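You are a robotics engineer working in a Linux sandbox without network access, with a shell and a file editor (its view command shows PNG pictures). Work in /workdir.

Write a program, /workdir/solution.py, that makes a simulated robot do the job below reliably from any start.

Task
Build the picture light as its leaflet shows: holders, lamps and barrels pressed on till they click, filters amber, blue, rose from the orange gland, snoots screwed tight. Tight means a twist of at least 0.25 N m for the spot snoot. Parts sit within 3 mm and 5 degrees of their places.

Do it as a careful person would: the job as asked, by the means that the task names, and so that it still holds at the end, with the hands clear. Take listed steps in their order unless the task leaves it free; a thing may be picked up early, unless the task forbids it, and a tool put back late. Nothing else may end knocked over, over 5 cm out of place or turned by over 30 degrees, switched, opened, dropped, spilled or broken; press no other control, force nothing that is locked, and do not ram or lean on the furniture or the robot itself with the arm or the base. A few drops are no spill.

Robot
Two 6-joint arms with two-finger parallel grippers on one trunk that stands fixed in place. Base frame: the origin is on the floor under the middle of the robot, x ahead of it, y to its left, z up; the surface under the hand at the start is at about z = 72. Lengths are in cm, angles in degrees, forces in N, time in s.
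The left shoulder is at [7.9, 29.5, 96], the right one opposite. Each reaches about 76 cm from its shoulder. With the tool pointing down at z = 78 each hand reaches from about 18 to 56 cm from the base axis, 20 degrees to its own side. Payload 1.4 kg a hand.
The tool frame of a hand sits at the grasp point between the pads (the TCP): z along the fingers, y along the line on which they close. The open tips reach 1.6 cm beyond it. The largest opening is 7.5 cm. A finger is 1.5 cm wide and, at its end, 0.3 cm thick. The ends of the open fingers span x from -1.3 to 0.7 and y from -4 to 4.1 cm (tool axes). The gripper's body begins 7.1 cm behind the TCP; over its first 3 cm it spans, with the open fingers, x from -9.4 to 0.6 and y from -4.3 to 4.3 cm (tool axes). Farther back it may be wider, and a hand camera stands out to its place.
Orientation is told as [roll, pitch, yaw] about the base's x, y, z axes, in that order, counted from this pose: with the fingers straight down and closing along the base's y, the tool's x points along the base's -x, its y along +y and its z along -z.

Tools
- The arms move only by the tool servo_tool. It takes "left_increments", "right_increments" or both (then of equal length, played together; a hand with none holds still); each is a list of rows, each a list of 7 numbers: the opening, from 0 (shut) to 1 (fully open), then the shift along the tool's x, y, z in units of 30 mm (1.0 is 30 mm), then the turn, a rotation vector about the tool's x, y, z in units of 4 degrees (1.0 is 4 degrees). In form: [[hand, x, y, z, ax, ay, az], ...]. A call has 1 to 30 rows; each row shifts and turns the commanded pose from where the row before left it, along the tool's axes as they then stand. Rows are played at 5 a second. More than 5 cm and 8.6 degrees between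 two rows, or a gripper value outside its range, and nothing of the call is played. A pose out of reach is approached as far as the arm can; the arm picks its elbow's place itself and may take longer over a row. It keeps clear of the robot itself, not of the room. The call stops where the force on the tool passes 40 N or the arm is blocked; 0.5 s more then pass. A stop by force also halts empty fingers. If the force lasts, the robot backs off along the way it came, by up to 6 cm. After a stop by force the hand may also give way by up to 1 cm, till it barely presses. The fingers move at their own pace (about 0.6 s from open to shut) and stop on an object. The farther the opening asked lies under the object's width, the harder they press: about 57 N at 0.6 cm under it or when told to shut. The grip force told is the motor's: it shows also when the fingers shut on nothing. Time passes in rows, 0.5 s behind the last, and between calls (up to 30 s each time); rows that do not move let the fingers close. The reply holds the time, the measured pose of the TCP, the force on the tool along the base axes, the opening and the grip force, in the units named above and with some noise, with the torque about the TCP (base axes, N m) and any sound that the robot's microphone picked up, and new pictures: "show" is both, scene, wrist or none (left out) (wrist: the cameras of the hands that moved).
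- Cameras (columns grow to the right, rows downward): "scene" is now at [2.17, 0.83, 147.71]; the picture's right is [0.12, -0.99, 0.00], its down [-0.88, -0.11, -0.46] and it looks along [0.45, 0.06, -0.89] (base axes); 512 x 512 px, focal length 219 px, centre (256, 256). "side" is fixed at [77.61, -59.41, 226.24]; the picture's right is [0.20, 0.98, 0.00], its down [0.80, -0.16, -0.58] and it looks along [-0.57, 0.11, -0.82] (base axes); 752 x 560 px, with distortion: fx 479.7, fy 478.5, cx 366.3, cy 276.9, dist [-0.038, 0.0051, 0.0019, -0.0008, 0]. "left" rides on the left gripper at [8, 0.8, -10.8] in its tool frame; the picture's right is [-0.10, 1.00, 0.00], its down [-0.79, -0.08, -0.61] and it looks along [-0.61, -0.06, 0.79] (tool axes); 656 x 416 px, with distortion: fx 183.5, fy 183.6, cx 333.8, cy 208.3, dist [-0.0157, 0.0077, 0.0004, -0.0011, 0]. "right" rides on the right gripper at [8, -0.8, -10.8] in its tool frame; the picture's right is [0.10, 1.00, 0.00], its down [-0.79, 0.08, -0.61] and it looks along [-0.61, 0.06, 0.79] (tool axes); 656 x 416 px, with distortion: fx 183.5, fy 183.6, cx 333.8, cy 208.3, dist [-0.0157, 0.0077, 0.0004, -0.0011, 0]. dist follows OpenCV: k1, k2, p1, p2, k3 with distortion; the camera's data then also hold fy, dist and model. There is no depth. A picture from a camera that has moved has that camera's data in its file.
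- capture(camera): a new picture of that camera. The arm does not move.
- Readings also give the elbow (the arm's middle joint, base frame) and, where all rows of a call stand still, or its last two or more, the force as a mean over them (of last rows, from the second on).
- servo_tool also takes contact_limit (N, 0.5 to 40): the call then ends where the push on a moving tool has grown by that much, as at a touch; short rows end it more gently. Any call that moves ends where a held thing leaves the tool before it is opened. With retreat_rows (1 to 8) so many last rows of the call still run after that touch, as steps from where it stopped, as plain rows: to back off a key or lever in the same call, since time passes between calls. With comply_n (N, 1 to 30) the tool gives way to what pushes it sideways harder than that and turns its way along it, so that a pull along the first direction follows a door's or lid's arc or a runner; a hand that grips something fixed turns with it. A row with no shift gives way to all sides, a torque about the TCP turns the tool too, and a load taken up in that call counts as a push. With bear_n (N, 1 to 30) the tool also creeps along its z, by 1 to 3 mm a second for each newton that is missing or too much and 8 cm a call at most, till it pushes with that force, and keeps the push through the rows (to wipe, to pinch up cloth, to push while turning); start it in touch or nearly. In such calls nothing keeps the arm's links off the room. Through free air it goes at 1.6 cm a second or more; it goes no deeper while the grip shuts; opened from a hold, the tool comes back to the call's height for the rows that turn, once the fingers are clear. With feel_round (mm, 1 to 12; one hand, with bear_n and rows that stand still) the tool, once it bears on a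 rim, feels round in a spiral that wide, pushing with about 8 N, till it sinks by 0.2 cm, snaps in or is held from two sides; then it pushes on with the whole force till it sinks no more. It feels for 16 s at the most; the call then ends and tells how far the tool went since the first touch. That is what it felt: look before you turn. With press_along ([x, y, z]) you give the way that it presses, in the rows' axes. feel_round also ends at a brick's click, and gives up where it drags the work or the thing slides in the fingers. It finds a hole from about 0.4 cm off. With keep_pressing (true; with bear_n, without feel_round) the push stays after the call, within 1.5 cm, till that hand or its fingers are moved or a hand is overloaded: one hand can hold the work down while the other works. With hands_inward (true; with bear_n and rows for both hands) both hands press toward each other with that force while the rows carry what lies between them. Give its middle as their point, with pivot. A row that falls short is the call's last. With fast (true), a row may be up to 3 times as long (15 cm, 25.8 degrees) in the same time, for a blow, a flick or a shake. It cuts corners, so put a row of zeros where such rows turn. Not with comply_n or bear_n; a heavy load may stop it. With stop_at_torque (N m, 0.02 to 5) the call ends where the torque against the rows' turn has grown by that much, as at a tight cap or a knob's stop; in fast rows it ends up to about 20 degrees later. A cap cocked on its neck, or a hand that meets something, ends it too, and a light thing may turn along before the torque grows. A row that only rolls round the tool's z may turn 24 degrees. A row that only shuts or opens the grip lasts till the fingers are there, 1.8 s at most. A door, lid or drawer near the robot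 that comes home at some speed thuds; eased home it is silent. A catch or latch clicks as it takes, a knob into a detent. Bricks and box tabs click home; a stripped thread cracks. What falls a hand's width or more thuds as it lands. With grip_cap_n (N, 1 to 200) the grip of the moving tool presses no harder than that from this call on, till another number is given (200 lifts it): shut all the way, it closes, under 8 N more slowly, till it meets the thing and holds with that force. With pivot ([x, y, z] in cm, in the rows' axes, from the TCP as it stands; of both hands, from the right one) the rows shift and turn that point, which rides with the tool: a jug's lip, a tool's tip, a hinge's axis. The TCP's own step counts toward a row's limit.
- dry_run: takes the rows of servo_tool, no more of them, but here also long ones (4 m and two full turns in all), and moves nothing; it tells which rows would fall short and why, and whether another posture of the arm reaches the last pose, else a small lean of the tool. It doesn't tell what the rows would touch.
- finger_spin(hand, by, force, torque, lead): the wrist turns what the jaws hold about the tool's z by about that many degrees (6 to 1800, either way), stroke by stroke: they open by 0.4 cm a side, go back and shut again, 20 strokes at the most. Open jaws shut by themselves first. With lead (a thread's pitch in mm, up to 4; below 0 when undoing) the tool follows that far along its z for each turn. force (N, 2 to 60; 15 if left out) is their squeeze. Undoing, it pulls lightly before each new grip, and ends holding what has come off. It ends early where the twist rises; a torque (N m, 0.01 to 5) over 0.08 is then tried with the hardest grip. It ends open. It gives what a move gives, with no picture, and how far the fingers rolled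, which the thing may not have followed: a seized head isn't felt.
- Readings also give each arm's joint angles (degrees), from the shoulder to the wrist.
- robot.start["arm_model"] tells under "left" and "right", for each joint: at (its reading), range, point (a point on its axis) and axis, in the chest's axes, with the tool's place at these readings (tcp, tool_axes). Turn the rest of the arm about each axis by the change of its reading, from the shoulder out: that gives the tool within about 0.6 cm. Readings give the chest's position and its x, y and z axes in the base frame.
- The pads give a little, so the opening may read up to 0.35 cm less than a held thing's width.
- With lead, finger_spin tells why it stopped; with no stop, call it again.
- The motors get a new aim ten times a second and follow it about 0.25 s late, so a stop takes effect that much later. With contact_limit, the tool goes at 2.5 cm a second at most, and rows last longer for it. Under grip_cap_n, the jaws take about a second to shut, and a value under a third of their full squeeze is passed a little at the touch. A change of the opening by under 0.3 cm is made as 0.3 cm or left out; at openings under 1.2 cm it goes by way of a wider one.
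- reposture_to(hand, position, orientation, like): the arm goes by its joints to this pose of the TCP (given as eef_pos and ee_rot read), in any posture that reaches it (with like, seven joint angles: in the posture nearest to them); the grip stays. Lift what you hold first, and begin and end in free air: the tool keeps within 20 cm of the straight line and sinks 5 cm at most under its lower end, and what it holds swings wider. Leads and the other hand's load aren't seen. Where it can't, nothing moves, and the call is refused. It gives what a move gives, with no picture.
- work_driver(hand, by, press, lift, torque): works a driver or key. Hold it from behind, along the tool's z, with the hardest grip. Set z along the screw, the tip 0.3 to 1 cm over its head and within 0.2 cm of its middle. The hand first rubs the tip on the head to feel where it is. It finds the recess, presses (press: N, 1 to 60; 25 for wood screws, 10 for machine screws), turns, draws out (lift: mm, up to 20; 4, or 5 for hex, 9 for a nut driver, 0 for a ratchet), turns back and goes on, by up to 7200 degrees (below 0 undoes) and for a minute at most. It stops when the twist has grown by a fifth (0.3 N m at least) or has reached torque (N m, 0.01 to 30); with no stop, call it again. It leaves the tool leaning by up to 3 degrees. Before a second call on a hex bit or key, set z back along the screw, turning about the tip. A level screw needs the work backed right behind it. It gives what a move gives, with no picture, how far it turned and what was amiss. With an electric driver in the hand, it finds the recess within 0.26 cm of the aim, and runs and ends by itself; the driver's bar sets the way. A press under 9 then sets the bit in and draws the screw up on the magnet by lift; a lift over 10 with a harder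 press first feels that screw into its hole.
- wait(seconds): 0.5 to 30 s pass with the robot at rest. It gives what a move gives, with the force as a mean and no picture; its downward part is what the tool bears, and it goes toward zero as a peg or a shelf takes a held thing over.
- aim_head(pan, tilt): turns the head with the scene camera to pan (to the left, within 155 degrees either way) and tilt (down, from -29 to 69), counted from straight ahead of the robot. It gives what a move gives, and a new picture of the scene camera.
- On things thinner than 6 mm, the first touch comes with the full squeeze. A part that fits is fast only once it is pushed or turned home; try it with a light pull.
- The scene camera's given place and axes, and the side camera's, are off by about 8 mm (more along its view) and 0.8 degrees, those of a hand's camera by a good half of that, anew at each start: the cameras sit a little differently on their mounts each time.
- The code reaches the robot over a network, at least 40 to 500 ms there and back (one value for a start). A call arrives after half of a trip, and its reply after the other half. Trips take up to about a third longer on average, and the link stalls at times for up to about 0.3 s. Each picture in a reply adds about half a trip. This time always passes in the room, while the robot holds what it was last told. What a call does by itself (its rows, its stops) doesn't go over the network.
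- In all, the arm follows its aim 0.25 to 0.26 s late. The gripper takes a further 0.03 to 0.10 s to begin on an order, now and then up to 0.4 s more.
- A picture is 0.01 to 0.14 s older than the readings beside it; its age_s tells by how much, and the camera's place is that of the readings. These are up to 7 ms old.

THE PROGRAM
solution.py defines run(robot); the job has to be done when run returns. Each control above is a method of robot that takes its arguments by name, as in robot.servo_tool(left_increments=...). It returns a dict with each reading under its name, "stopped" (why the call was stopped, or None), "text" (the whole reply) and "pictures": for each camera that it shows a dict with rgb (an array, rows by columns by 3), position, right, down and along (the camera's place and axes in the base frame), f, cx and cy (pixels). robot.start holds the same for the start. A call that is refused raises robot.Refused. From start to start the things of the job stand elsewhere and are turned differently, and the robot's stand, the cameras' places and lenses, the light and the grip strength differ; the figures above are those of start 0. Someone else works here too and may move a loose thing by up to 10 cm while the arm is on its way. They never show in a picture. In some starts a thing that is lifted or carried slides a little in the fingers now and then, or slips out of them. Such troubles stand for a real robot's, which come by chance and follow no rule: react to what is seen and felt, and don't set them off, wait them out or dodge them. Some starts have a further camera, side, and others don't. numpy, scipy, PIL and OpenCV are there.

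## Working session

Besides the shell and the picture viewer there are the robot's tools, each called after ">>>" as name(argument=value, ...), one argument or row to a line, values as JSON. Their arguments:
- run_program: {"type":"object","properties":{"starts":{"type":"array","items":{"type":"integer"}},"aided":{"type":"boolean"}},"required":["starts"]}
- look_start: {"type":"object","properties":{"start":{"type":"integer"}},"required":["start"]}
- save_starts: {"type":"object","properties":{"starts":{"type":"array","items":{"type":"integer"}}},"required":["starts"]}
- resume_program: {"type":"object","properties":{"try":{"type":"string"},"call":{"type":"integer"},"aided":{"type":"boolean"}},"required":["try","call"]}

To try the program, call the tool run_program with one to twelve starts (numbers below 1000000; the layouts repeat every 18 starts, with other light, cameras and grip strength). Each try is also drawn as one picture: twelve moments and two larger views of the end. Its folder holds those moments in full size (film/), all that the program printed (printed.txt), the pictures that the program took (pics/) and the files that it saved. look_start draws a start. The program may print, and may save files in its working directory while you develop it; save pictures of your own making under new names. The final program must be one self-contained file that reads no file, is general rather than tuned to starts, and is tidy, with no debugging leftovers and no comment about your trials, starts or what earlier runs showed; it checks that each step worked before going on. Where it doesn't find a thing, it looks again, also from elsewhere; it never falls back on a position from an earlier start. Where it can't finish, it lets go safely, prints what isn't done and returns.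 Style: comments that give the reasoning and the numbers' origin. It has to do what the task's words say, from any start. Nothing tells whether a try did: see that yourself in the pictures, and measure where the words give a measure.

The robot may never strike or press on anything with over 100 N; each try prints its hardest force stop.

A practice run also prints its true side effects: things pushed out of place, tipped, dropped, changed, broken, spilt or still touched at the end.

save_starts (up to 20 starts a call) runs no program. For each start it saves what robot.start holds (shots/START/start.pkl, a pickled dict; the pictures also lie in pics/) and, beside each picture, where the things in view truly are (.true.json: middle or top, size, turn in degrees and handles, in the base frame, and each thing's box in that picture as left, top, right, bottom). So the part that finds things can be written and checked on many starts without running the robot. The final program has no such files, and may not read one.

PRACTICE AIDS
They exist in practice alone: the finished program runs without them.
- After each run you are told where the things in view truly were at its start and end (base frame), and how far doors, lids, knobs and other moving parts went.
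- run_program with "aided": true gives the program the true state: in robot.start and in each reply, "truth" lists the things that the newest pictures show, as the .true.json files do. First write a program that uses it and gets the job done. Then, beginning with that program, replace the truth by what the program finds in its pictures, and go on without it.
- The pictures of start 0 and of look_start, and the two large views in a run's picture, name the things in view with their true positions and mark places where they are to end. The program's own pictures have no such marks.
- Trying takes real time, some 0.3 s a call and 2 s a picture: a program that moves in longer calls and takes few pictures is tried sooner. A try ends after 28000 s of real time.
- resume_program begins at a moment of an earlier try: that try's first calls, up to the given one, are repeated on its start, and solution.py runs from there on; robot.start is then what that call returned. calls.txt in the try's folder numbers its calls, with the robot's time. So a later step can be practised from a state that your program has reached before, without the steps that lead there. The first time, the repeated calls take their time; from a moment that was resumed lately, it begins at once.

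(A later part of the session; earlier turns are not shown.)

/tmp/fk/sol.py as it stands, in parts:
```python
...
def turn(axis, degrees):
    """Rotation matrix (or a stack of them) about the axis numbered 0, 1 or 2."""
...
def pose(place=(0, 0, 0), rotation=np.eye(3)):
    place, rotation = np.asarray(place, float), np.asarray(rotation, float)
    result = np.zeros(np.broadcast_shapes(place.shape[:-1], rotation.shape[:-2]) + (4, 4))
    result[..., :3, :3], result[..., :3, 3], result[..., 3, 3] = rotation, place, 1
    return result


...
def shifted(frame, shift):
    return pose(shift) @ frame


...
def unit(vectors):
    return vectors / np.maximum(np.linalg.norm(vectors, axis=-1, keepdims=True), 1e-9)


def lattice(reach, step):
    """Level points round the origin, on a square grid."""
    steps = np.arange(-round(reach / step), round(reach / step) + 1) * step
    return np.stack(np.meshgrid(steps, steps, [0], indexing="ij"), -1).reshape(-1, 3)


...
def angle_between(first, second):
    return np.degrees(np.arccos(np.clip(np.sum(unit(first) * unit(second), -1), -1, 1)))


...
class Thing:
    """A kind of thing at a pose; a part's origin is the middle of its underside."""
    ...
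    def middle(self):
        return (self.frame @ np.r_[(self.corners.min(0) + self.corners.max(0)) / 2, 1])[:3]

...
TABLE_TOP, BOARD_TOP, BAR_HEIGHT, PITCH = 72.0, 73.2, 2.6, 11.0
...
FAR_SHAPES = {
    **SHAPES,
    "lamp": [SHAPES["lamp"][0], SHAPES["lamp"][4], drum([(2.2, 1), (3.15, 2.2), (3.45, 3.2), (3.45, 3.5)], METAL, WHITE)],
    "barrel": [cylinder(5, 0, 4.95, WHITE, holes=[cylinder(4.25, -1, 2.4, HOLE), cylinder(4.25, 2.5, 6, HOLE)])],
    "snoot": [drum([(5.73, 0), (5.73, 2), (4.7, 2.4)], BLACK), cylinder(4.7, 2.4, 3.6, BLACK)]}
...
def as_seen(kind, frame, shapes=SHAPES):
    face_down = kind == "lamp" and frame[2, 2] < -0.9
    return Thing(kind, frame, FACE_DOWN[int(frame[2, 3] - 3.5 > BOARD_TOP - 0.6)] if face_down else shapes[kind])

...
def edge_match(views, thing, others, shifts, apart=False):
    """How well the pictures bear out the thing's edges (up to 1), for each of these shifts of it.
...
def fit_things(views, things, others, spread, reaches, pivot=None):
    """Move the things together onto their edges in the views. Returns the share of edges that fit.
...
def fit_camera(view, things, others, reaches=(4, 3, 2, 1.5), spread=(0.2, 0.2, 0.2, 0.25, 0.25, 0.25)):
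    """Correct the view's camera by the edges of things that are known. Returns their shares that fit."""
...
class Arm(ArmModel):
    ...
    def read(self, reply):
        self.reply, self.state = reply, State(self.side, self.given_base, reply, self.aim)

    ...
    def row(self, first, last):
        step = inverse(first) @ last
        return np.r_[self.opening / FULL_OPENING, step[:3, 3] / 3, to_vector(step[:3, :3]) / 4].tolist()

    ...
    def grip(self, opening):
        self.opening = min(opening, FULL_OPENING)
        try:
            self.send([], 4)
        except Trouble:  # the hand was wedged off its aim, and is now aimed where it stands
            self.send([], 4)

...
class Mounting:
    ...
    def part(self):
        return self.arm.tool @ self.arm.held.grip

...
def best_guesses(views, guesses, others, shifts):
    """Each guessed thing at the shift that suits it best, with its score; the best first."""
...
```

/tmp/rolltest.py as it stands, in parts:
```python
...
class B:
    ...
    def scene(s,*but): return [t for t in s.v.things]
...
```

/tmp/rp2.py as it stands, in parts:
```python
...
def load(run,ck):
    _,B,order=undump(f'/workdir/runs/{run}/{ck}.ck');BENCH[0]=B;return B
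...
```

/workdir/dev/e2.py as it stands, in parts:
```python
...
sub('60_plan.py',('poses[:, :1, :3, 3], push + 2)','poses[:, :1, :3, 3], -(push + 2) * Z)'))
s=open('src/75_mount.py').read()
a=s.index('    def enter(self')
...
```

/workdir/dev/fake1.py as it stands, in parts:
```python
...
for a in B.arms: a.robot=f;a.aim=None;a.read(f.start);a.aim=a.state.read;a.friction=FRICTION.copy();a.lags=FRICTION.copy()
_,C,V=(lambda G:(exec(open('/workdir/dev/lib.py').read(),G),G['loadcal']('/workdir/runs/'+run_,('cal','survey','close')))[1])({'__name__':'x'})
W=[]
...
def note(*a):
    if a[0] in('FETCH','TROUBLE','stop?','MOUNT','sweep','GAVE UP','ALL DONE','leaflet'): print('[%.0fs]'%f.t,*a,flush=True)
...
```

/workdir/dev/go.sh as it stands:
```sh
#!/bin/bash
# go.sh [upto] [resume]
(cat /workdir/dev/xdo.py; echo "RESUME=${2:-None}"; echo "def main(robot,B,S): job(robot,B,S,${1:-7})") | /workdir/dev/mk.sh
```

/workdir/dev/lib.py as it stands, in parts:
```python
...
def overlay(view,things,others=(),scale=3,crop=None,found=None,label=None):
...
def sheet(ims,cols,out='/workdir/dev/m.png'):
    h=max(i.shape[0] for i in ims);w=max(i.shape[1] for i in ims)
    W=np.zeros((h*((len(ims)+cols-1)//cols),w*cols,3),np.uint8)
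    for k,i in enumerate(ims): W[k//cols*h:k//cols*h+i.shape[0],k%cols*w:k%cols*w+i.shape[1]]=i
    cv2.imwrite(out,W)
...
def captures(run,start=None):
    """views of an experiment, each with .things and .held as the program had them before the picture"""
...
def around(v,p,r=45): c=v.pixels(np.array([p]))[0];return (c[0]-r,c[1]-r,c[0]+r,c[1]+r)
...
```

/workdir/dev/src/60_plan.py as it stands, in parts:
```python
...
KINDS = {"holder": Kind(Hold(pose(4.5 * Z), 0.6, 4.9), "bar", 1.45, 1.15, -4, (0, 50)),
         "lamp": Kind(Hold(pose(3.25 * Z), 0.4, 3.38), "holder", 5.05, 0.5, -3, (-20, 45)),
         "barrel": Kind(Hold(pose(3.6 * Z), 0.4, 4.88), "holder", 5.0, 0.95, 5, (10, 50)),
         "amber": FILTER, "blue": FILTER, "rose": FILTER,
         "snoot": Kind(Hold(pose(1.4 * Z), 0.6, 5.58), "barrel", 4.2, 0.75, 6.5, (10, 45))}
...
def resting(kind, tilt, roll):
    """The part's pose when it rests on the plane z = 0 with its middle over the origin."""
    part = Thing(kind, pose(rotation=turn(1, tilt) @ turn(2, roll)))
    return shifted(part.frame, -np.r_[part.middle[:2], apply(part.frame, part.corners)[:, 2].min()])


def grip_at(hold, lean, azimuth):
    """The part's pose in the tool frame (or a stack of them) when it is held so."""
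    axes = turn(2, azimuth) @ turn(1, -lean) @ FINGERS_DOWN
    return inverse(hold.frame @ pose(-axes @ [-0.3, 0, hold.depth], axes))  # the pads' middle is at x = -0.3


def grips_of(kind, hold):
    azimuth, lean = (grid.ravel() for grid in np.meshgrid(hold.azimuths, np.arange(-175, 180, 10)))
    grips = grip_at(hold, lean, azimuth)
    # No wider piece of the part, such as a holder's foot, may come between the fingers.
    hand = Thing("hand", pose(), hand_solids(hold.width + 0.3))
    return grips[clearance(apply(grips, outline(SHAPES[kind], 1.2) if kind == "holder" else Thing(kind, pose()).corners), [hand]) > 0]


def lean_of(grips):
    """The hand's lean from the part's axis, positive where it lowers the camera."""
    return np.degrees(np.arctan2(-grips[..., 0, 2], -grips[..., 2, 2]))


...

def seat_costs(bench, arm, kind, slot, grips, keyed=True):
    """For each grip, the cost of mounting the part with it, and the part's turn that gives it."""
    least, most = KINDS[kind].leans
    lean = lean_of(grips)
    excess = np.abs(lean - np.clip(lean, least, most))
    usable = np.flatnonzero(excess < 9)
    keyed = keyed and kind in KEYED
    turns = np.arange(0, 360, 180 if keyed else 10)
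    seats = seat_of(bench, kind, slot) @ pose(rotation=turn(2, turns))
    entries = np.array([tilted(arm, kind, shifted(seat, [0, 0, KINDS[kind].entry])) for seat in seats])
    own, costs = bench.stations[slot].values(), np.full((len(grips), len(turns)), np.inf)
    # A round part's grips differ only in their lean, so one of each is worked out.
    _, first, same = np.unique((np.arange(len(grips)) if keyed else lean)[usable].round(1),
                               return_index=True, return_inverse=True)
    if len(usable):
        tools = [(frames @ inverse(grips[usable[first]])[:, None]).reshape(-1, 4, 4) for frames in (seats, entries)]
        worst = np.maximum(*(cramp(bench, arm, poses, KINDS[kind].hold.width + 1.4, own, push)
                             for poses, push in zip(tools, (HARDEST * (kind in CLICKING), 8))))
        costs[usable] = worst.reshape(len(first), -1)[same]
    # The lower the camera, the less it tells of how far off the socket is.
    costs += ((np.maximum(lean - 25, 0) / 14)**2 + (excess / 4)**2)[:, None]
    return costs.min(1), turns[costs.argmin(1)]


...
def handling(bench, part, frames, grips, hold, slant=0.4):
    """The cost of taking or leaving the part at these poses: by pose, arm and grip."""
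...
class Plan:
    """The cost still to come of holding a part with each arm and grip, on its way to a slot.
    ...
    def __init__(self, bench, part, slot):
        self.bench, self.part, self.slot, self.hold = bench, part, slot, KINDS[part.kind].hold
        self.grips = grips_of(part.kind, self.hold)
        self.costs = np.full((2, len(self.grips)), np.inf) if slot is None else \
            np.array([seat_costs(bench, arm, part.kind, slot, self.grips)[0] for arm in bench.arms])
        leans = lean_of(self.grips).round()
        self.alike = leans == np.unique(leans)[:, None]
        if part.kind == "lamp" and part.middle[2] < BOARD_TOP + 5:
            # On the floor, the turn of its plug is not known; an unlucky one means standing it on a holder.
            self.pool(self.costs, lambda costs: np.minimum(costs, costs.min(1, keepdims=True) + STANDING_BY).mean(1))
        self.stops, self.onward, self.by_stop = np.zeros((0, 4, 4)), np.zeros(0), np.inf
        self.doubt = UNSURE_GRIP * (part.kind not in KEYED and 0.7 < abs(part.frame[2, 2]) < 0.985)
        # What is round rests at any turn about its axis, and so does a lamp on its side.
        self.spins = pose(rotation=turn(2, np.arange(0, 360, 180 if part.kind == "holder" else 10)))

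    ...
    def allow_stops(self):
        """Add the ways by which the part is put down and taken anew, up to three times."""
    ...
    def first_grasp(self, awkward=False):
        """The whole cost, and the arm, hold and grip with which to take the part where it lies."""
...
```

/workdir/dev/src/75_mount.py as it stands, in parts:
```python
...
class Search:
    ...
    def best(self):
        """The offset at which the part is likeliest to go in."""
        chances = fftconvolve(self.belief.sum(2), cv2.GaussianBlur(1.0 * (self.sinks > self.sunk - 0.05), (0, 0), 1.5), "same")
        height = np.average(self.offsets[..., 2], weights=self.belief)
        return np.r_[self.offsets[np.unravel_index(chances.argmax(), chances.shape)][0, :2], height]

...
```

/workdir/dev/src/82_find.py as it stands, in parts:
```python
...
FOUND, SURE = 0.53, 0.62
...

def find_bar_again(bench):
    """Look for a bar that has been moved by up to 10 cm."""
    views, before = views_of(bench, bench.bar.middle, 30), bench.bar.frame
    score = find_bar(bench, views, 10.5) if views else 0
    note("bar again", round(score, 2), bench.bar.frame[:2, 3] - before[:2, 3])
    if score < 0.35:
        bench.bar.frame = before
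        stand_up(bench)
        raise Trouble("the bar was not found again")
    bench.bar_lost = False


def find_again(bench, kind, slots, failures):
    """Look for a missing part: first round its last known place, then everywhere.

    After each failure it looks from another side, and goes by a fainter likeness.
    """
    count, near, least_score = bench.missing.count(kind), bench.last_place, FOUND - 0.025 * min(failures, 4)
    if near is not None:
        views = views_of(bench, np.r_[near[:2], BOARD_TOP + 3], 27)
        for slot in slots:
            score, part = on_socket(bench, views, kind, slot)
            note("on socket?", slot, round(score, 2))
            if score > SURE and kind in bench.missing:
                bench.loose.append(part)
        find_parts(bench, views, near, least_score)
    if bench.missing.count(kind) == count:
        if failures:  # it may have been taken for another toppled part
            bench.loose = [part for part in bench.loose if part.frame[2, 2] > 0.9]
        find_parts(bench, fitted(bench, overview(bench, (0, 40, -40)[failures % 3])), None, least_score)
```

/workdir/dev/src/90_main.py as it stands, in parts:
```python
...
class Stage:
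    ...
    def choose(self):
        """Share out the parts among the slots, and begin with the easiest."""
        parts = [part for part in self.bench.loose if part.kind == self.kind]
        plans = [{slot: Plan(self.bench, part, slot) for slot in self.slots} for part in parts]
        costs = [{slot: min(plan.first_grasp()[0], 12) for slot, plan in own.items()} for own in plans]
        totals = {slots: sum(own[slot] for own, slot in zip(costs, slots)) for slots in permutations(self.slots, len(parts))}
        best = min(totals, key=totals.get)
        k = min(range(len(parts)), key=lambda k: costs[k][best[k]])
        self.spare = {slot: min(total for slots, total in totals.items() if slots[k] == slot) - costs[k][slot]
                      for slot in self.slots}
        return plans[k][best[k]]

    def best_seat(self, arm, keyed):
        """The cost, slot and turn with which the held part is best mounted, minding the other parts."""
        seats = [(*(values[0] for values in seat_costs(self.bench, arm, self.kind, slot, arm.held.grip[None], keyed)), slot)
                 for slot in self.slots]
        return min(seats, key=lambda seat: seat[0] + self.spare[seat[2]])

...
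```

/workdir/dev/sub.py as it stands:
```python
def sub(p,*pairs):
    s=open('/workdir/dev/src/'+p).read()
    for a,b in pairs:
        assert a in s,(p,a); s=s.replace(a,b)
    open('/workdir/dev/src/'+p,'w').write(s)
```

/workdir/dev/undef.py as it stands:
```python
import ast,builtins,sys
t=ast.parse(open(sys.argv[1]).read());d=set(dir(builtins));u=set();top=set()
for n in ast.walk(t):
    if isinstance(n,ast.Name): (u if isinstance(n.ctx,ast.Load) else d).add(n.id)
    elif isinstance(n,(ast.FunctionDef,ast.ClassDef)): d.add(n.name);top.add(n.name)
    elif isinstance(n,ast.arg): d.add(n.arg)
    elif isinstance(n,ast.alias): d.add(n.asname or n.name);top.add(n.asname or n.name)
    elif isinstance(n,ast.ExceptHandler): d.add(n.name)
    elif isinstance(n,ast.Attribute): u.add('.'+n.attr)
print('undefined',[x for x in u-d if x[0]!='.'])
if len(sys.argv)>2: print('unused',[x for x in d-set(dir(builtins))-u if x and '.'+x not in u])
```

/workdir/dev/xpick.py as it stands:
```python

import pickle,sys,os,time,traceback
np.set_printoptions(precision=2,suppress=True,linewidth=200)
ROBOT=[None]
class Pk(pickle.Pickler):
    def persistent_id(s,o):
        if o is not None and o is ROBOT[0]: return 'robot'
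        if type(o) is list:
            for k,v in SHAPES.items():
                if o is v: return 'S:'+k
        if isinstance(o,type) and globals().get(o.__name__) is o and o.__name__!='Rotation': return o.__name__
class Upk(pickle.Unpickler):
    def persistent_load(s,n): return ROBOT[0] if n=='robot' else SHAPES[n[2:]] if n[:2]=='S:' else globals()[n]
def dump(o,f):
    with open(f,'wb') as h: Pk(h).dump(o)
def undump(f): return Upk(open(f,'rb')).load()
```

View /workdir/dev/m.png

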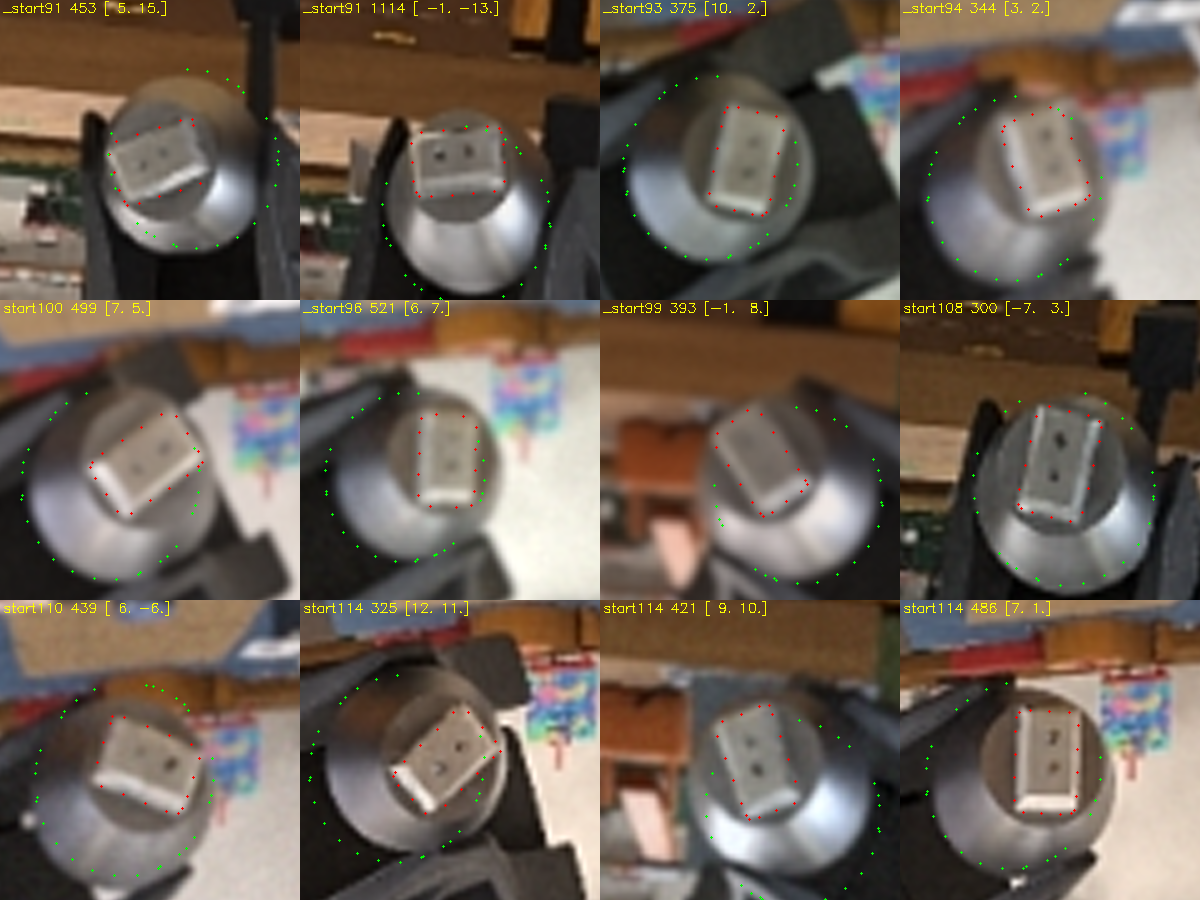

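```bash
cd /workdir; export OMP_NUM_THREADS=1; cat > /tmp/lie.py <<'E'
import sys,re,time
exec(open('/workdir/dev/lib.py').read())
run='046_start114'
V=[v for v in captures(run) if 355<=v.i<=363];print([v.i for v in V])
class B: pass
b=B();th=V[0].things;print([(t.kind,t.frame[:3,3].round(1)) for t in th if t.kind in('holder','lamp','bar')])
others=th
for v in V: fit_camera(v,[t for t in th if t.kind in('bar','board')],th)
ims=[]
for h in [t for t in th if t.kind=='holder']:
    t0=time.time();top=h.frame[:3,3]+5.95*Z
    gs=[Thing('lamp',shifted(pose(rotation=turn(2,d))@resting('lamp',68,90),top-dz*Z),FAR_SHAPES['lamp']) for d in range(0,360,15) for dz in (0,0.4)]
    best=best_guesses(V,gs,others,lattice(1.5,0.15))[:3];res=[]
    for s,g in best:
        sh=fit_things(V,[g],others,(0.5,0.5,0.3,6,6,8),(4,3,2,1.5))
        res.append((edge_match(V,g,others,lattice(.2,.1),apart=True)[0],s,sh,g))
    sc,s,sh,g=max(res,key=lambda r:r[0])
    print(top.round(1),round(sc,2),round(s,2),round(sh,2),g.middle.round(1),angle_between(g.frame[:3,2],Z).round(),round(time.time()-t0,1))
    for v in V: ims.append(overlay(v,[g],others,scale=4,crop=around(v,top+Z,35)))
sheet(ims,3)
E
python3 /tmp/lie.py
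```

```text
[357, 360, 363]
[('bar', array([52.6, -2.8, 73.2])), ('holder', array([53. ,  8.2, 74.6])), ('holder', array([52.7, -2.7, 74.6])), ('holder', array([ 52.1, -13.8,  74.6])), ('lamp', array([46.2, 17.3, 73.2])), ('lamp', array([65.2, 15.6, 73.2]))]
[53.   8.2 80.6] 0.54 0.46 0.49 [51.6  6.6 81.7] 69.0 1.0
[52.7 -2.7 80.6] 0.55 0.42 0.85 [52.2 -3.9 81.9] 69.0 1.1
[ 52.1 -13.8  80.6] 0.47 0.43 0.31 [ 50.7 -12.8  81.5] 69.0 1.2
```

View /workdir/dev/m.png

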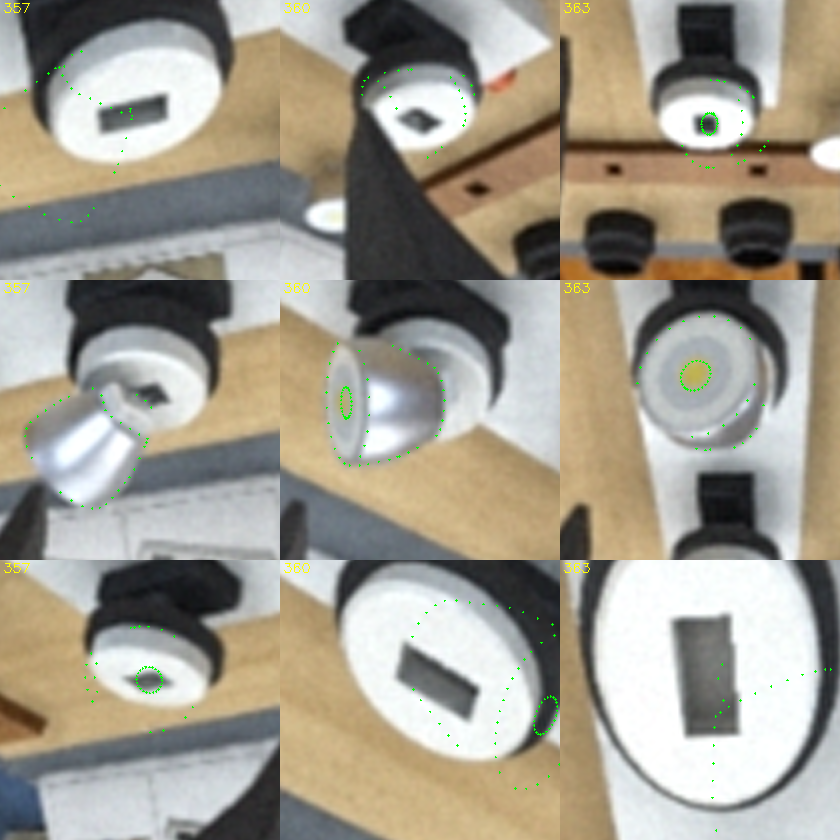

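```bash
cd /workdir; export OMP_NUM_THREADS=1; for f in $(grep -l "left the tool" runs/04[0-6]_start*/out.txt); do echo "== $f"; grep -n -B3 -A40 "left the tool" $f | grep -E "left the tool|FETCH|MOUNT|width|stop\?|lying\?" | head -5 | cut -c1-140; done; cat /tmp/rp2.py
```

```text
== runs/040_start47/out.txt
80-[202 395s] width 4.9
81:[203 397s]   | servo_tool stopped in row 6 (right hand): the held thing left the tool; the commanded pose is now the measured one
82:[205 399s] TROUBLE stopped in row 6 (right hand): the held thing left the tool; the commanded pose is now the measured one
84-[225 458s] lying? [ 50.12 -27.33  73.2 ] 0.85 holder 0.88 ('holder', 67)
85-[225 458s] FETCH holder [ 50.12 -27.33  74.98] tilt 67 slot 0 right cost 7.8 lean 55.0 width 4.9
== runs/040_start51/out.txt
115-[257 530s] width 4.9
116:[258 532s]   | servo_tool stopped in row 6 (left hand): the held thing left the tool; the commanded pose is now the measured one
117:[260 534s] TROUBLE stopped in row 6 (left hand): the held thing left the tool; the commanded pose is now the measured one
119-[280 584s] lying? [29.91  8.95 73.2 ] 0.51 holder 0.47 ('holder', 91)
121-[381 753s] lying? [29.67  8.52 73.2 ] 0.49 holder 0.43 ('holder', 179)
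== runs/043_start74/out.txt
36-[129 264s] width 4.9
37:[130 266s]   | servo_tool stopped in row 6 (right hand): the held thing left the tool; the commanded pose is now the measured one
38:[132 268s] TROUBLE stopped in row 6 (right hand): the held thing left the tool; the commanded pose is now the measured one
41-[152 319s] lying? [ 44.03 -46.07  72.  ] 0.64 holder 0.69 ('holder', 67)
42-[152 319s] FETCH holder [ 34.76 -44.66  74.09] tilt 82 slot 0 right cost 5.4 lean 45.0 width 4.9
== runs/044_start92/out.txt
362-[688 1376s] width 4.5
363:[689 1378s]   | servo_tool stopped in row 3 (right hand): the held thing left the tool; the commanded pose is now the measured one
364:[691 1380s] TROUBLE stopped in row 3 (right hand): the held thing left the tool; the commanded pose is now the measured one 
367-[702 1397s] FETCH blue [48.77 -3.27 84.9 ] tilt 12 slot 1 left cost 4.5 lean 35.0 width 4.6
372-[711 1427s] width 4.53
== runs/044_start93/out.txt
54-[192 397s] stop? 4.6 inf [ 39.43 -10.38  74.03] 68
55:[194 401s]   | servo_tool stopped in row 8 (right hand): the held thing left the tool; the commanded pose is now the measured one
56:[196 402s] TROUBLE stopped in row 8 (right hand): the held thing left the tool; the commanded pose is now the measured one 
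61-[207 417s] FETCH holder [ 40.71 -24.09  76.09] tilt 0 slot 1 right cost 0.7 lean 25.0 width 4.9
70-[239 480s] lying? [ 36.1  -15.57  73.2 ] 0.85 holder 0.9 ('holder', 67)
== runs/045_start96/out.txt
329-[660 1393s] width 4.83
330:[661 1396s]   | servo_tool stopped in row 6 (right hand): the held thing left the tool; the commanded pose is now the measured one
331:[663 1398s] TROUBLE stopped in row 6 (right hand): the held thing left the tool; the commanded pose is now the measured one 
338-[674 1417s] FETCH barrel [ 39.97 -23.63  75.62] tilt 0 slot 2 right cost 0.7 lean 25.0 width 4.88
343-[681 1437s] width 4.81
== runs/045_start99/out.txt
115-[220 469s] stop? 8.6 inf [46.74  7.84 73.2 ] 0
117:[222 475s]   | servo_tool stopped in row 8 (right hand): the held thing left the tool; the commanded pose is now the measured one
118:[224 477s] TROUBLE stopped in row 8 (right hand): the held thing left the tool; the commanded pose is now the measured one 
121-[243 526s] lying? [ 54.1  -23.64  73.2 ] 0.81 holder 0.86 ('holder', 67)
122-[243 526s] FETCH holder [ 54.13 -23.66  74.96] tilt 67 slot 0 right cost 8.3 lean 55.0 width 4.9
== runs/046_start112/out.txt
256-[482 887s] width 4.9
257:[483 888s]   | servo_tool stopped in row 6 (left hand): the held thing left the tool; the commanded pose is now the measured one
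258:[485 890s] TROUBLE stopped in row 6 (left hand): the held thing left the tool; the commanded pose is now the measured one 
261-[498 913s] FETCH barrel [ 29.09 -22.57  75.67] tilt 0 slot 0 left cost 1.8 lean 35.0 width 4.88
265-[506 931s] width 4.78
== runs/046_start118/out.txt
81-[230 492s] width 4.9
82:[231 494s]   | servo_tool stopped in row 6 (right hand): the held thing left the tool; the commanded pose is now the measured one
83:[233 496s] TROUBLE stopped in row 6 (right hand): the held thing left the tool; the commanded pose is now the measured one 
86-[253 542s] lying? [ 42.87 -36.53  72.  ] 0.68 holder 0.68 ('holder', 67)
87-[253 542s] FETCH holder [ 42.88 -36.51  73.72] tilt 67 slot 1 right cost 6.7 lean 95.0 width 4.9
import pickle,sys,os,time,numpy as np
os.chdir('/tmp/fk')
exec(compile(open('/workdir/solution.py').read(),'solution.py','exec'))
np.set_printoptions(precision=2,suppress=True,linewidth=200)
ROBOT[0]=None
def load(run,ck):
    _,B,order=undump(f'/workdir/runs/{run}/{ck}.ck');BENCH[0]=B;return B
def why(B,p,hold,arm,n=12):
    G=grips_of(p.kind,hold);tools=p.frame@inverse(G)
    ok=(tools[:,2,2]<-.3)&(np.abs(tools[:,2,1])<.5);G,tools=G[ok],tools[ok]
    poses=np.stack([shifted(tools,u*Z) for u in(0,1.5,7)],1);J=backward(arm.base,poses)
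    reach=(joint_room(J)+[0,0,0]).min(1);tr=trunk_room(arm,J).min(1)
    floors=[B.table,B.board];others=[*B.scene(p,*floors),*B.around]
    F=apply(poses,finger_points(pick_opening(hold)));Bd=apply(poses,BODY_POINTS)
    rf=np.array([clearance(F,[o]).min(1) for o in others]);rb=np.array([clearance(Bd,[o]).min(1)-.3 for o in others+floors]);fl=clearance(F[:,0],floors)
    m=np.min([reach/5,tr-.5,rf.min(0)-.15,rb.min(0)-.15,fl,(-.45-tools[:,2,2])*5,(.4-np.abs(tools[:,2,1]))*5],0)
    for k in np.argsort(-m)[:n]: print('m%.2f lean %.0f tz %.2f slant %.2f reach %.1f trunk %.1f fing %.2f %s body %.2f %s floor %.2f'%(m[k],lean_of(G[k]),tools[k,2,2],tools[k,2,1],reach[k],tr[k],rf[:,k].min(),others[rf[:,k].argmin()].kind,rb[:,k].min(),(others+floors)[rb[:,k].argmin()].kind,fl[k]),J[k,0].round())
if __name__=='__main__':
    B=load('045_start96','n13');print([(p.kind,p.middle) for p in B.loose])
    for z in (72.93,73.2):
        p=Thing('snoot',pose([62.11,33.64,z]));print(z,grounded(B,p)[:3,3],(inverse(B.board.frame)@p.frame)[:3,3]);why(B,p,KINDS['snoot'].hold,B.arms[0],6)
    B=load('045_start100','n5');p=[p for p in B.loose if p.kind=='lamp'][0];print(p.middle,(inverse(B.board.frame)@p.frame)[:3,:],laid_flat(B,p)[:3,3],p.frame[:3,3]);why(B,p,KINDS['lamp'].hold,B.arms[0]);why(B,p,SPARE_HOLDS['lamp'][0],B.arms[0],5)
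```

```bash
cd /workdir; export OMP_NUM_THREADS=1; cat > /tmp/e1.py <<'E'
exec(open('/workdir/dev/sub.py').read())
sub('75_mount.py',
('''        chances = fftconvolve(self.belief.sum(2), cv2.GaussianBlur(1.0 * (self.sinks > self.sunk - 0.05), (0, 0), 1.5), "same")
''','''        # Where a part goes in over a wide span, as a lamp's pins do in the slot, the middle is the safest.
        wanted = (self.sinks > self.sunk - 0.05) * np.outer(*[cv2.getGaussianKernel(len(self.sinks), 12)] * 2)
        chances = fftconvolve(self.belief.sum(2), cv2.GaussianBlur(wanted, (0, 0), 1.5), "same")
'''))
sub('82_find.py',
('''def find_bar_again(bench):''','''def toppled_on_holder(bench, views, slot):
    """A lamp that has fallen over on top of this holder, in a list that is empty if none shows there."""
    top = bench.stations[slot]["holder"].frame[:3, 3] + 5.95 * Z
    guesses = [as_seen("lamp", shifted(pose(rotation=turn(2, direction)) @ resting("lamp", 68, 90), top - sunk * Z), FAR_SHAPES)
               for direction in range(0, 360, 15) for sunk in (0, 0.4)]
    fits = [(fit_things(views, [lamp], bench.scene(), (0.5, 0.5, 0.3, 6, 6, 8), (4, 3, 2, 1.5)), lamp)
            for _, lamp in best_guesses(views, guesses, bench.scene(), lattice(1.5, 0.15))[:3]]
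    share, lamp = max(fits, key=lambda fit: fit[0])
    note("on holder?", slot, round(share, 2))
    return [Thing("lamp", lamp.frame)] * int(share > 0.7)  # a bare holder's outline fits by up to a half


def find_bar_again(bench):'''),
('''            if score > SURE and kind in bench.missing:
                bench.loose.append(part)
''','''            if score > SURE and kind in bench.missing:
                bench.loose.append(part)
            elif kind == "lamp" and kind in bench.missing:
                bench.loose += toppled_on_holder(bench, views, slot)
'''))
E
python3 /tmp/e1.py; bash dev/go.sh; ls runs/046_start114/*.ck; cat > /tmp/t5.py <<'E'
exec(open('/tmp/rp2.py').read().split("if __name__")[0])
import glob
for ck in ('n3','n4'):
    try: B=load('046_start114',ck)
    except Exception as e: print(e); continue
    print(ck,[(t.kind) for t in B.built])
B=load('046_start114','n3')
B.loose=[p for p in B.loose if not(p.kind=='lamp' and np.linalg.norm(p.middle[:2]-[46.2,17.3])>3 and np.linalg.norm(p.middle[:2]-[65.2,15.6])>3)]
for slot in range(3):
  top=B.stations[slot]['holder'].frame[:3,3]+5.95*Z
  for d in range(0,360,90):
    R=pose(rotation=turn(2,d))@resting('lamp',68,90);p=Thing('lamp',shifted(R,top-0.3*Z+1.0*unit(R[:3,2]*[1,1,0])))
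    B.loose.append(p);t=time.time();pl=Plan(B,p,slot);pl.allow_stops();c,a,h,g=pl.first_grasp();print(slot,d,p.middle,round(c,1),a.side,lean_of(g).round(),h.width,round(time.time()-t,1),flush=True);B.loose.pop()
E
timeout 500 python3 /tmp/t5.py
```

```text
runs/046_start114/found.ck
runs/046_start114/n1.ck
runs/046_start114/n2.ck
runs/046_start114/n3.ck
runs/046_start114/n4.ck
runs/046_start114/n5.ck
n3 ['holder', 'holder', 'holder']
n4 ['holder', 'lamp', 'holder', 'holder']
0 0 [54.03  8.23 81.61] 10.3 left 95.0 3.38 2.5
0 90 [53.03  9.23 81.61] inf left -175.0 3.38 20.5
0 180 [52.03  8.23 81.61] 7.1 left -45.0 3.38 3.0
0 270 [53.03  7.23 81.61] inf left -175.0 3.38 17.0
1 0 [53.57 -2.76 81.61] 10.1 right 95.0 3.38 2.7
1 90 [52.57 -1.76 81.61] inf left -175.0 3.38 14.4
1 180 [51.57 -2.76 81.61] 7.5 right -45.0 3.38 2.8
1 270 [52.57 -3.76 81.61] inf left -175.0 3.38 17.7
2 0 [ 53.11 -13.75  81.61] 9.1 right 85.0 3.38 2.6
2 90 [ 52.11 -12.75  81.61] inf left -175.0 3.38 19.0
2 180 [ 51.11 -13.75  81.61] 6.9 right -55.0 3.38 2.5
2 270 [ 52.11 -14.75  81.61] inf left -175.0 3.38 20.9
```

```bash
cd /workdir; export OMP_NUM_THREADS=1; cat > /tmp/t6.py <<'E'
exec(open('/tmp/rp2.py').read().split("if __name__")[0])
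B=load('046_start114','n3')
hold=KINDS['lamp'].hold;G=grips_of('lamp',hold)
for slot in range(3):
  top=B.stations[slot]['holder'].frame[:3,3]+5.95*Z;row=[]
  for d in range(0,360,30):
    R=pose(rotation=turn(2,d))@resting('lamp',68,90);p=Thing('lamp',shifted(R,top-0.3*Z+1.0*unit(R[:3,2]*[1,1,0])))
    row.append('/'.join('%.0f'%min(handling(B,p,p.frame[None],G,hold,s).min(),99) for s in (0.4,0.53,0.65)))
  print(slot,row)
E
timeout 500 python3 /tmp/t6.py
```

```text
0 ['1/1/1', '1/1/1', '1/1/1', '1/1/1', '1/1/1', '1/1/1', '1/1/1', '1/1/1', '1/1/1', '1/1/1', '1/1/1', '1/1/1']
1 ['1/1/1', '1/1/1', '1/1/1', '2/2/2', '1/1/1', '1/1/1', '1/1/1', '1/1/1', '1/1/1', '1/1/1', '1/1/1', '1/1/1']
2 ['1/1/1', '1/1/1', '1/1/1', '1/1/1', '1/1/1', '1/1/1', '0/0/0', '0/0/0', '1/1/1', '1/1/1', '1/1/1', '1/1/1']
```

```bash
cd /workdir; export OMP_NUM_THREADS=1; cat > /tmp/t7.py <<'E'
exec(open('/tmp/rp2.py').read().split("if __name__")[0])
B=load('046_start114','n3')
B.loose=[p for p in B.loose if not(p.kind=='lamp' and np.linalg.norm(p.middle[:2]-[46.2,17.3])>3 and np.linalg.norm(p.middle[:2]-[65.2,15.6])>3)]
hold=KINDS['lamp'].hold;G=grips_of('lamp',hold);slot=1
top=B.stations[slot]['holder'].frame[:3,3]+5.95*Z
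for d in (90,270):
    R=pose(rotation=turn(2,d))@resting('lamp',68,90);p=Thing('lamp',shifted(R,top-0.3*Z+1.0*unit(R[:3,2]*[1,1,0])))
    pl=Plan(B,p,slot);pl.allow_stops();H=handling(B,p,p.frame[None],G,hold)[0];L=lean_of(G).round()
    for side in (0,1):
        print(d,side,[(int(l),round(H[side][L==l].min(),1),round(pl.by_stop[side][L==l].min(),1),round(pl.costs[side][L==l].min(),1)) for l in np.unique(L) if np.isfinite(H[side][L==l].min())])
    print([(int(l),round(float(pl.by_stop[:,L==l].min()),1)) for l in np.unique(L) if np.isfinite(pl.by_stop[:,L==l].min())])
E
timeout 500 python3 /tmp/t7.py | sed 's/np.float64//g'
```

```text
90 0 [(-55, (3.2), (6.0), (6.0)), (-45, (2.8), (6.2), (6.2)), (-35, (1.7), (6.4), (6.4)), (-25, (1.7), (6.7), (6.7)), (-15, (2.1), (8.1), (8.1)), (-5, (2.7), (inf), (inf)), (25, (4.5), (7.3), (7.3)), (35, (3.2), (6.8), (0.9)), (45, (3.3), (6.6), (2.7)), (55, (4.2), (6.6), (6.6))]
90 1 [(85, (3.1), (7.5), (7.5)), (95, (1.6), (7.8), (7.8)), (105, (1.6), (8.6), (8.6)), (115, (2.4), (8.9), (8.9))]
[(-155, 20.1), (-145, 18.2), (-135, 16.8), (-125, 16.2), (-115, 15.9), (-105, 11.2), (-95, 9.0), (-85, 7.8), (-75, 6.3), (-65, 5.9), (-55, 6.0), (-45, 6.2), (-35, 6.4), (-25, 6.6), (-15, 8.1), (25, 7.3), (35, 6.8), (45, 6.6), (55, 6.4), (65, 6.3), (75, 6.5), (85, 7.5), (95, 7.8), (105, 8.6), (115, 8.9), (125, 16.2), (135, 16.7), (145, 17.3), (155, 17.9), (165, 20.5)]
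270 0 [(95, (3.0), (8.4), (8.4)), (105, (1.7), (8.6), (8.6)), (115, (2.8), (8.9), (8.9))]
270 1 [(-75, (3.8), (6.3), (6.3)), (-65, (3.1), (5.9), (5.9)), (-55, (2.0), (6.0), (6.0)), (-45, (1.5), (6.2), (6.2)), (-35, (1.6), (6.4), (6.4)), (-25, (1.5), (6.6), (3.0)), (-15, (2.1), (8.1), (8.1)), (-5, (2.9), (inf), (inf)), (25, (3.9), (7.5), (0.3)), (35, (2.1), (7.0), (0.9)), (45, (2.1), (6.6), (2.7)), (55, (2.2), (6.4), (6.4)), (65, (2.9), (6.3), (6.3)), (75, (5.1), (6.5), (6.5))]
[(-155, 20.1), (-145, 18.2), (-135, 16.8), (-125, 16.2), (-115, 15.9), (-105, 11.2), (-95, 9.0), (-85, 7.8), (-75, 6.3), (-65, 5.9), (-55, 6.0), (-45, 6.2), (-35, 6.4), (-25, 6.6), (-15, 8.1), (25, 7.3), (35, 6.8), (45, 6.6), (55, 6.4), (65, 6.3), (75, 6.5), (85, 7.5), (95, 7.8), (105, 8.6), (115, 8.9), (125, 16.2), (135, 16.7), (145, 17.3), (155, 17.9), (165, 20.5)]
```

```bash
cd /workdir; export OMP_NUM_THREADS=1; cat > /tmp/e2.py <<'E'
exec(open('/workdir/dev/sub.py').read())
sub('60_plan.py',
('''def seat_costs(bench, arm, kind, slot, grips, keyed=True):''','''def seat_costs(bench, arm, part, slot, grips, keyed=True):'''),
('''    least, most = KINDS[kind].leans
    lean = lean_of(grips)
''','''    kind, lean = part.kind, lean_of(grips)
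    least, most = KINDS[kind].leans
'''),
('''own, costs = bench.stations[slot].values(), np.full''','''own, costs = [part, *bench.stations[slot].values()], np.full'''),
('''seat_costs(bench, arm, part.kind, slot, self.grips)''','''seat_costs(bench, arm, part, slot, self.grips)'''),
('''        if part.kind == "lamp" and part.middle[2] < BOARD_TOP + 5:''','''        if part.kind == "lamp" and not perched(part):'''),
('''def grip_at(hold, lean, azimuth):''','''def perched(part):
    """Whether a loose part lies up on the light rather than on the floor."""
    return part.middle[2] > BOARD_TOP + 5


def grip_at(hold, lean, azimuth):'''))
sub('90_main.py',
('''seat_costs(self.bench, arm, self.kind, slot, arm.held.grip[None], keyed)''','''seat_costs(self.bench, arm, arm.held, slot, arm.held.grip[None], keyed)'''),
('''"""Share out the parts among the slots, and begin with the easiest."""''','''"""Share out the parts among the slots, and begin with one that lies in the others' way, or the easiest."""'''),
('''k = min(range(len(parts)), key=lambda k: costs[k][best[k]])''','''k = min(range(len(parts)), key=lambda k: (not perched(parts[k]), costs[k][best[k]]))'''))
E
python3 /tmp/e2.py; grep -n "seat_costs" dev/src/*.py dev/*.py | cut -c1-150; bash dev/go.sh; timeout 500 python3 /tmp/t5.py | tail -12; cat dev/allfake.sh
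```

```text
dev/src/60_plan.py:124:def seat_costs(bench, arm, part, slot, grips, keyed=True):
dev/src/60_plan.py:186:            np.array([seat_costs(bench, arm, part, slot, self.grips)[0] for arm in bench.arms])
dev/src/90_main.py:70:        seats = [(*(values[0] for values in seat_costs(self.bench, arm, arm.held, slot, arm.held.grip[None], keyed)), slot)
dev/t24.py:12:                G=holds('lamp',[lean],np.arange(0,180,5));c,_=seat_costs(B,B.arms[k],'lamp',s,G);txt+='%3d,'%(100*np.mean(c<7))
dev/t34.py:8:            c=seat_costs(B,a,'lamp',s,G)[0];f=[np.mean(c[L==l]<12) for l in np.unique(L)];o+=' %s%d:%3.0f@%2d'%(a.side[0],s,100*max(f),np
dev/xdo.py:11:    c,t=seat_costs(B,arm,kind,slot,p.grip[None]);note('seat cost',c,t)
0 0 [54.03  8.23 81.61] 9.6 left 95.0 3.38 2.7
0 90 [53.03  9.23 81.61] 2.1 left 25.0 3.38 2.7
0 180 [52.03  8.23 81.61] 6.6 left -45.0 3.38 2.5
0 270 [53.03  7.23 81.61] 8.0 right 45.0 3.38 2.5
1 0 [53.57 -2.76 81.61] 9.3 right 95.0 3.38 2.5
1 90 [52.57 -1.76 81.61] 4.2 left 35.0 3.38 2.4
1 180 [51.57 -2.76 81.61] 6.9 right -45.0 3.38 2.6
1 270 [52.57 -3.76 81.61] 3.2 right 35.0 3.38 2.7
2 0 [ 53.11 -13.75  81.61] 8.4 right 85.0 3.38 2.6
2 90 [ 52.11 -12.75  81.61] 7.3 right -75.0 3.38 2.6
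2 180 [ 51.11 -13.75  81.61] 6.3 right -55.0 3.38 2.7
2 270 [ 52.11 -14.75  81.61] 2.0 right 25.0 3.38 2.5
#!/bin/bash
cd /workdir; cp solution.py /tmp/fk/sol.py
for r in "$@"; do echo $r; done | xargs -P2 -I{} sh -c 'OMP_NUM_THREADS=1 timeout 250 python3 dev/fake1.py {} 7 > /tmp/fk/{}.txt 2>&1'
```

```bash
cd /workdir; export OMP_NUM_THREADS=1; python3 dev/undef.py solution.py; bash dev/allfake.sh 046_start114 046_start117; tail -n 3 /tmp/fk/046_start114.txt /tmp/fk/046_start117.txt | cut -c1-200
```

```text
undefined []
==> /tmp/fk/046_start114.txt <==
[982s] sweep 3.4 right 25 60 -50
[1123s] ALL DONE
cpu 93

==> /tmp/fk/046_start117.txt <==
[1000s] sweep 3.8 right 35 60 -50
[1142s] ALL DONE
cpu 87
```

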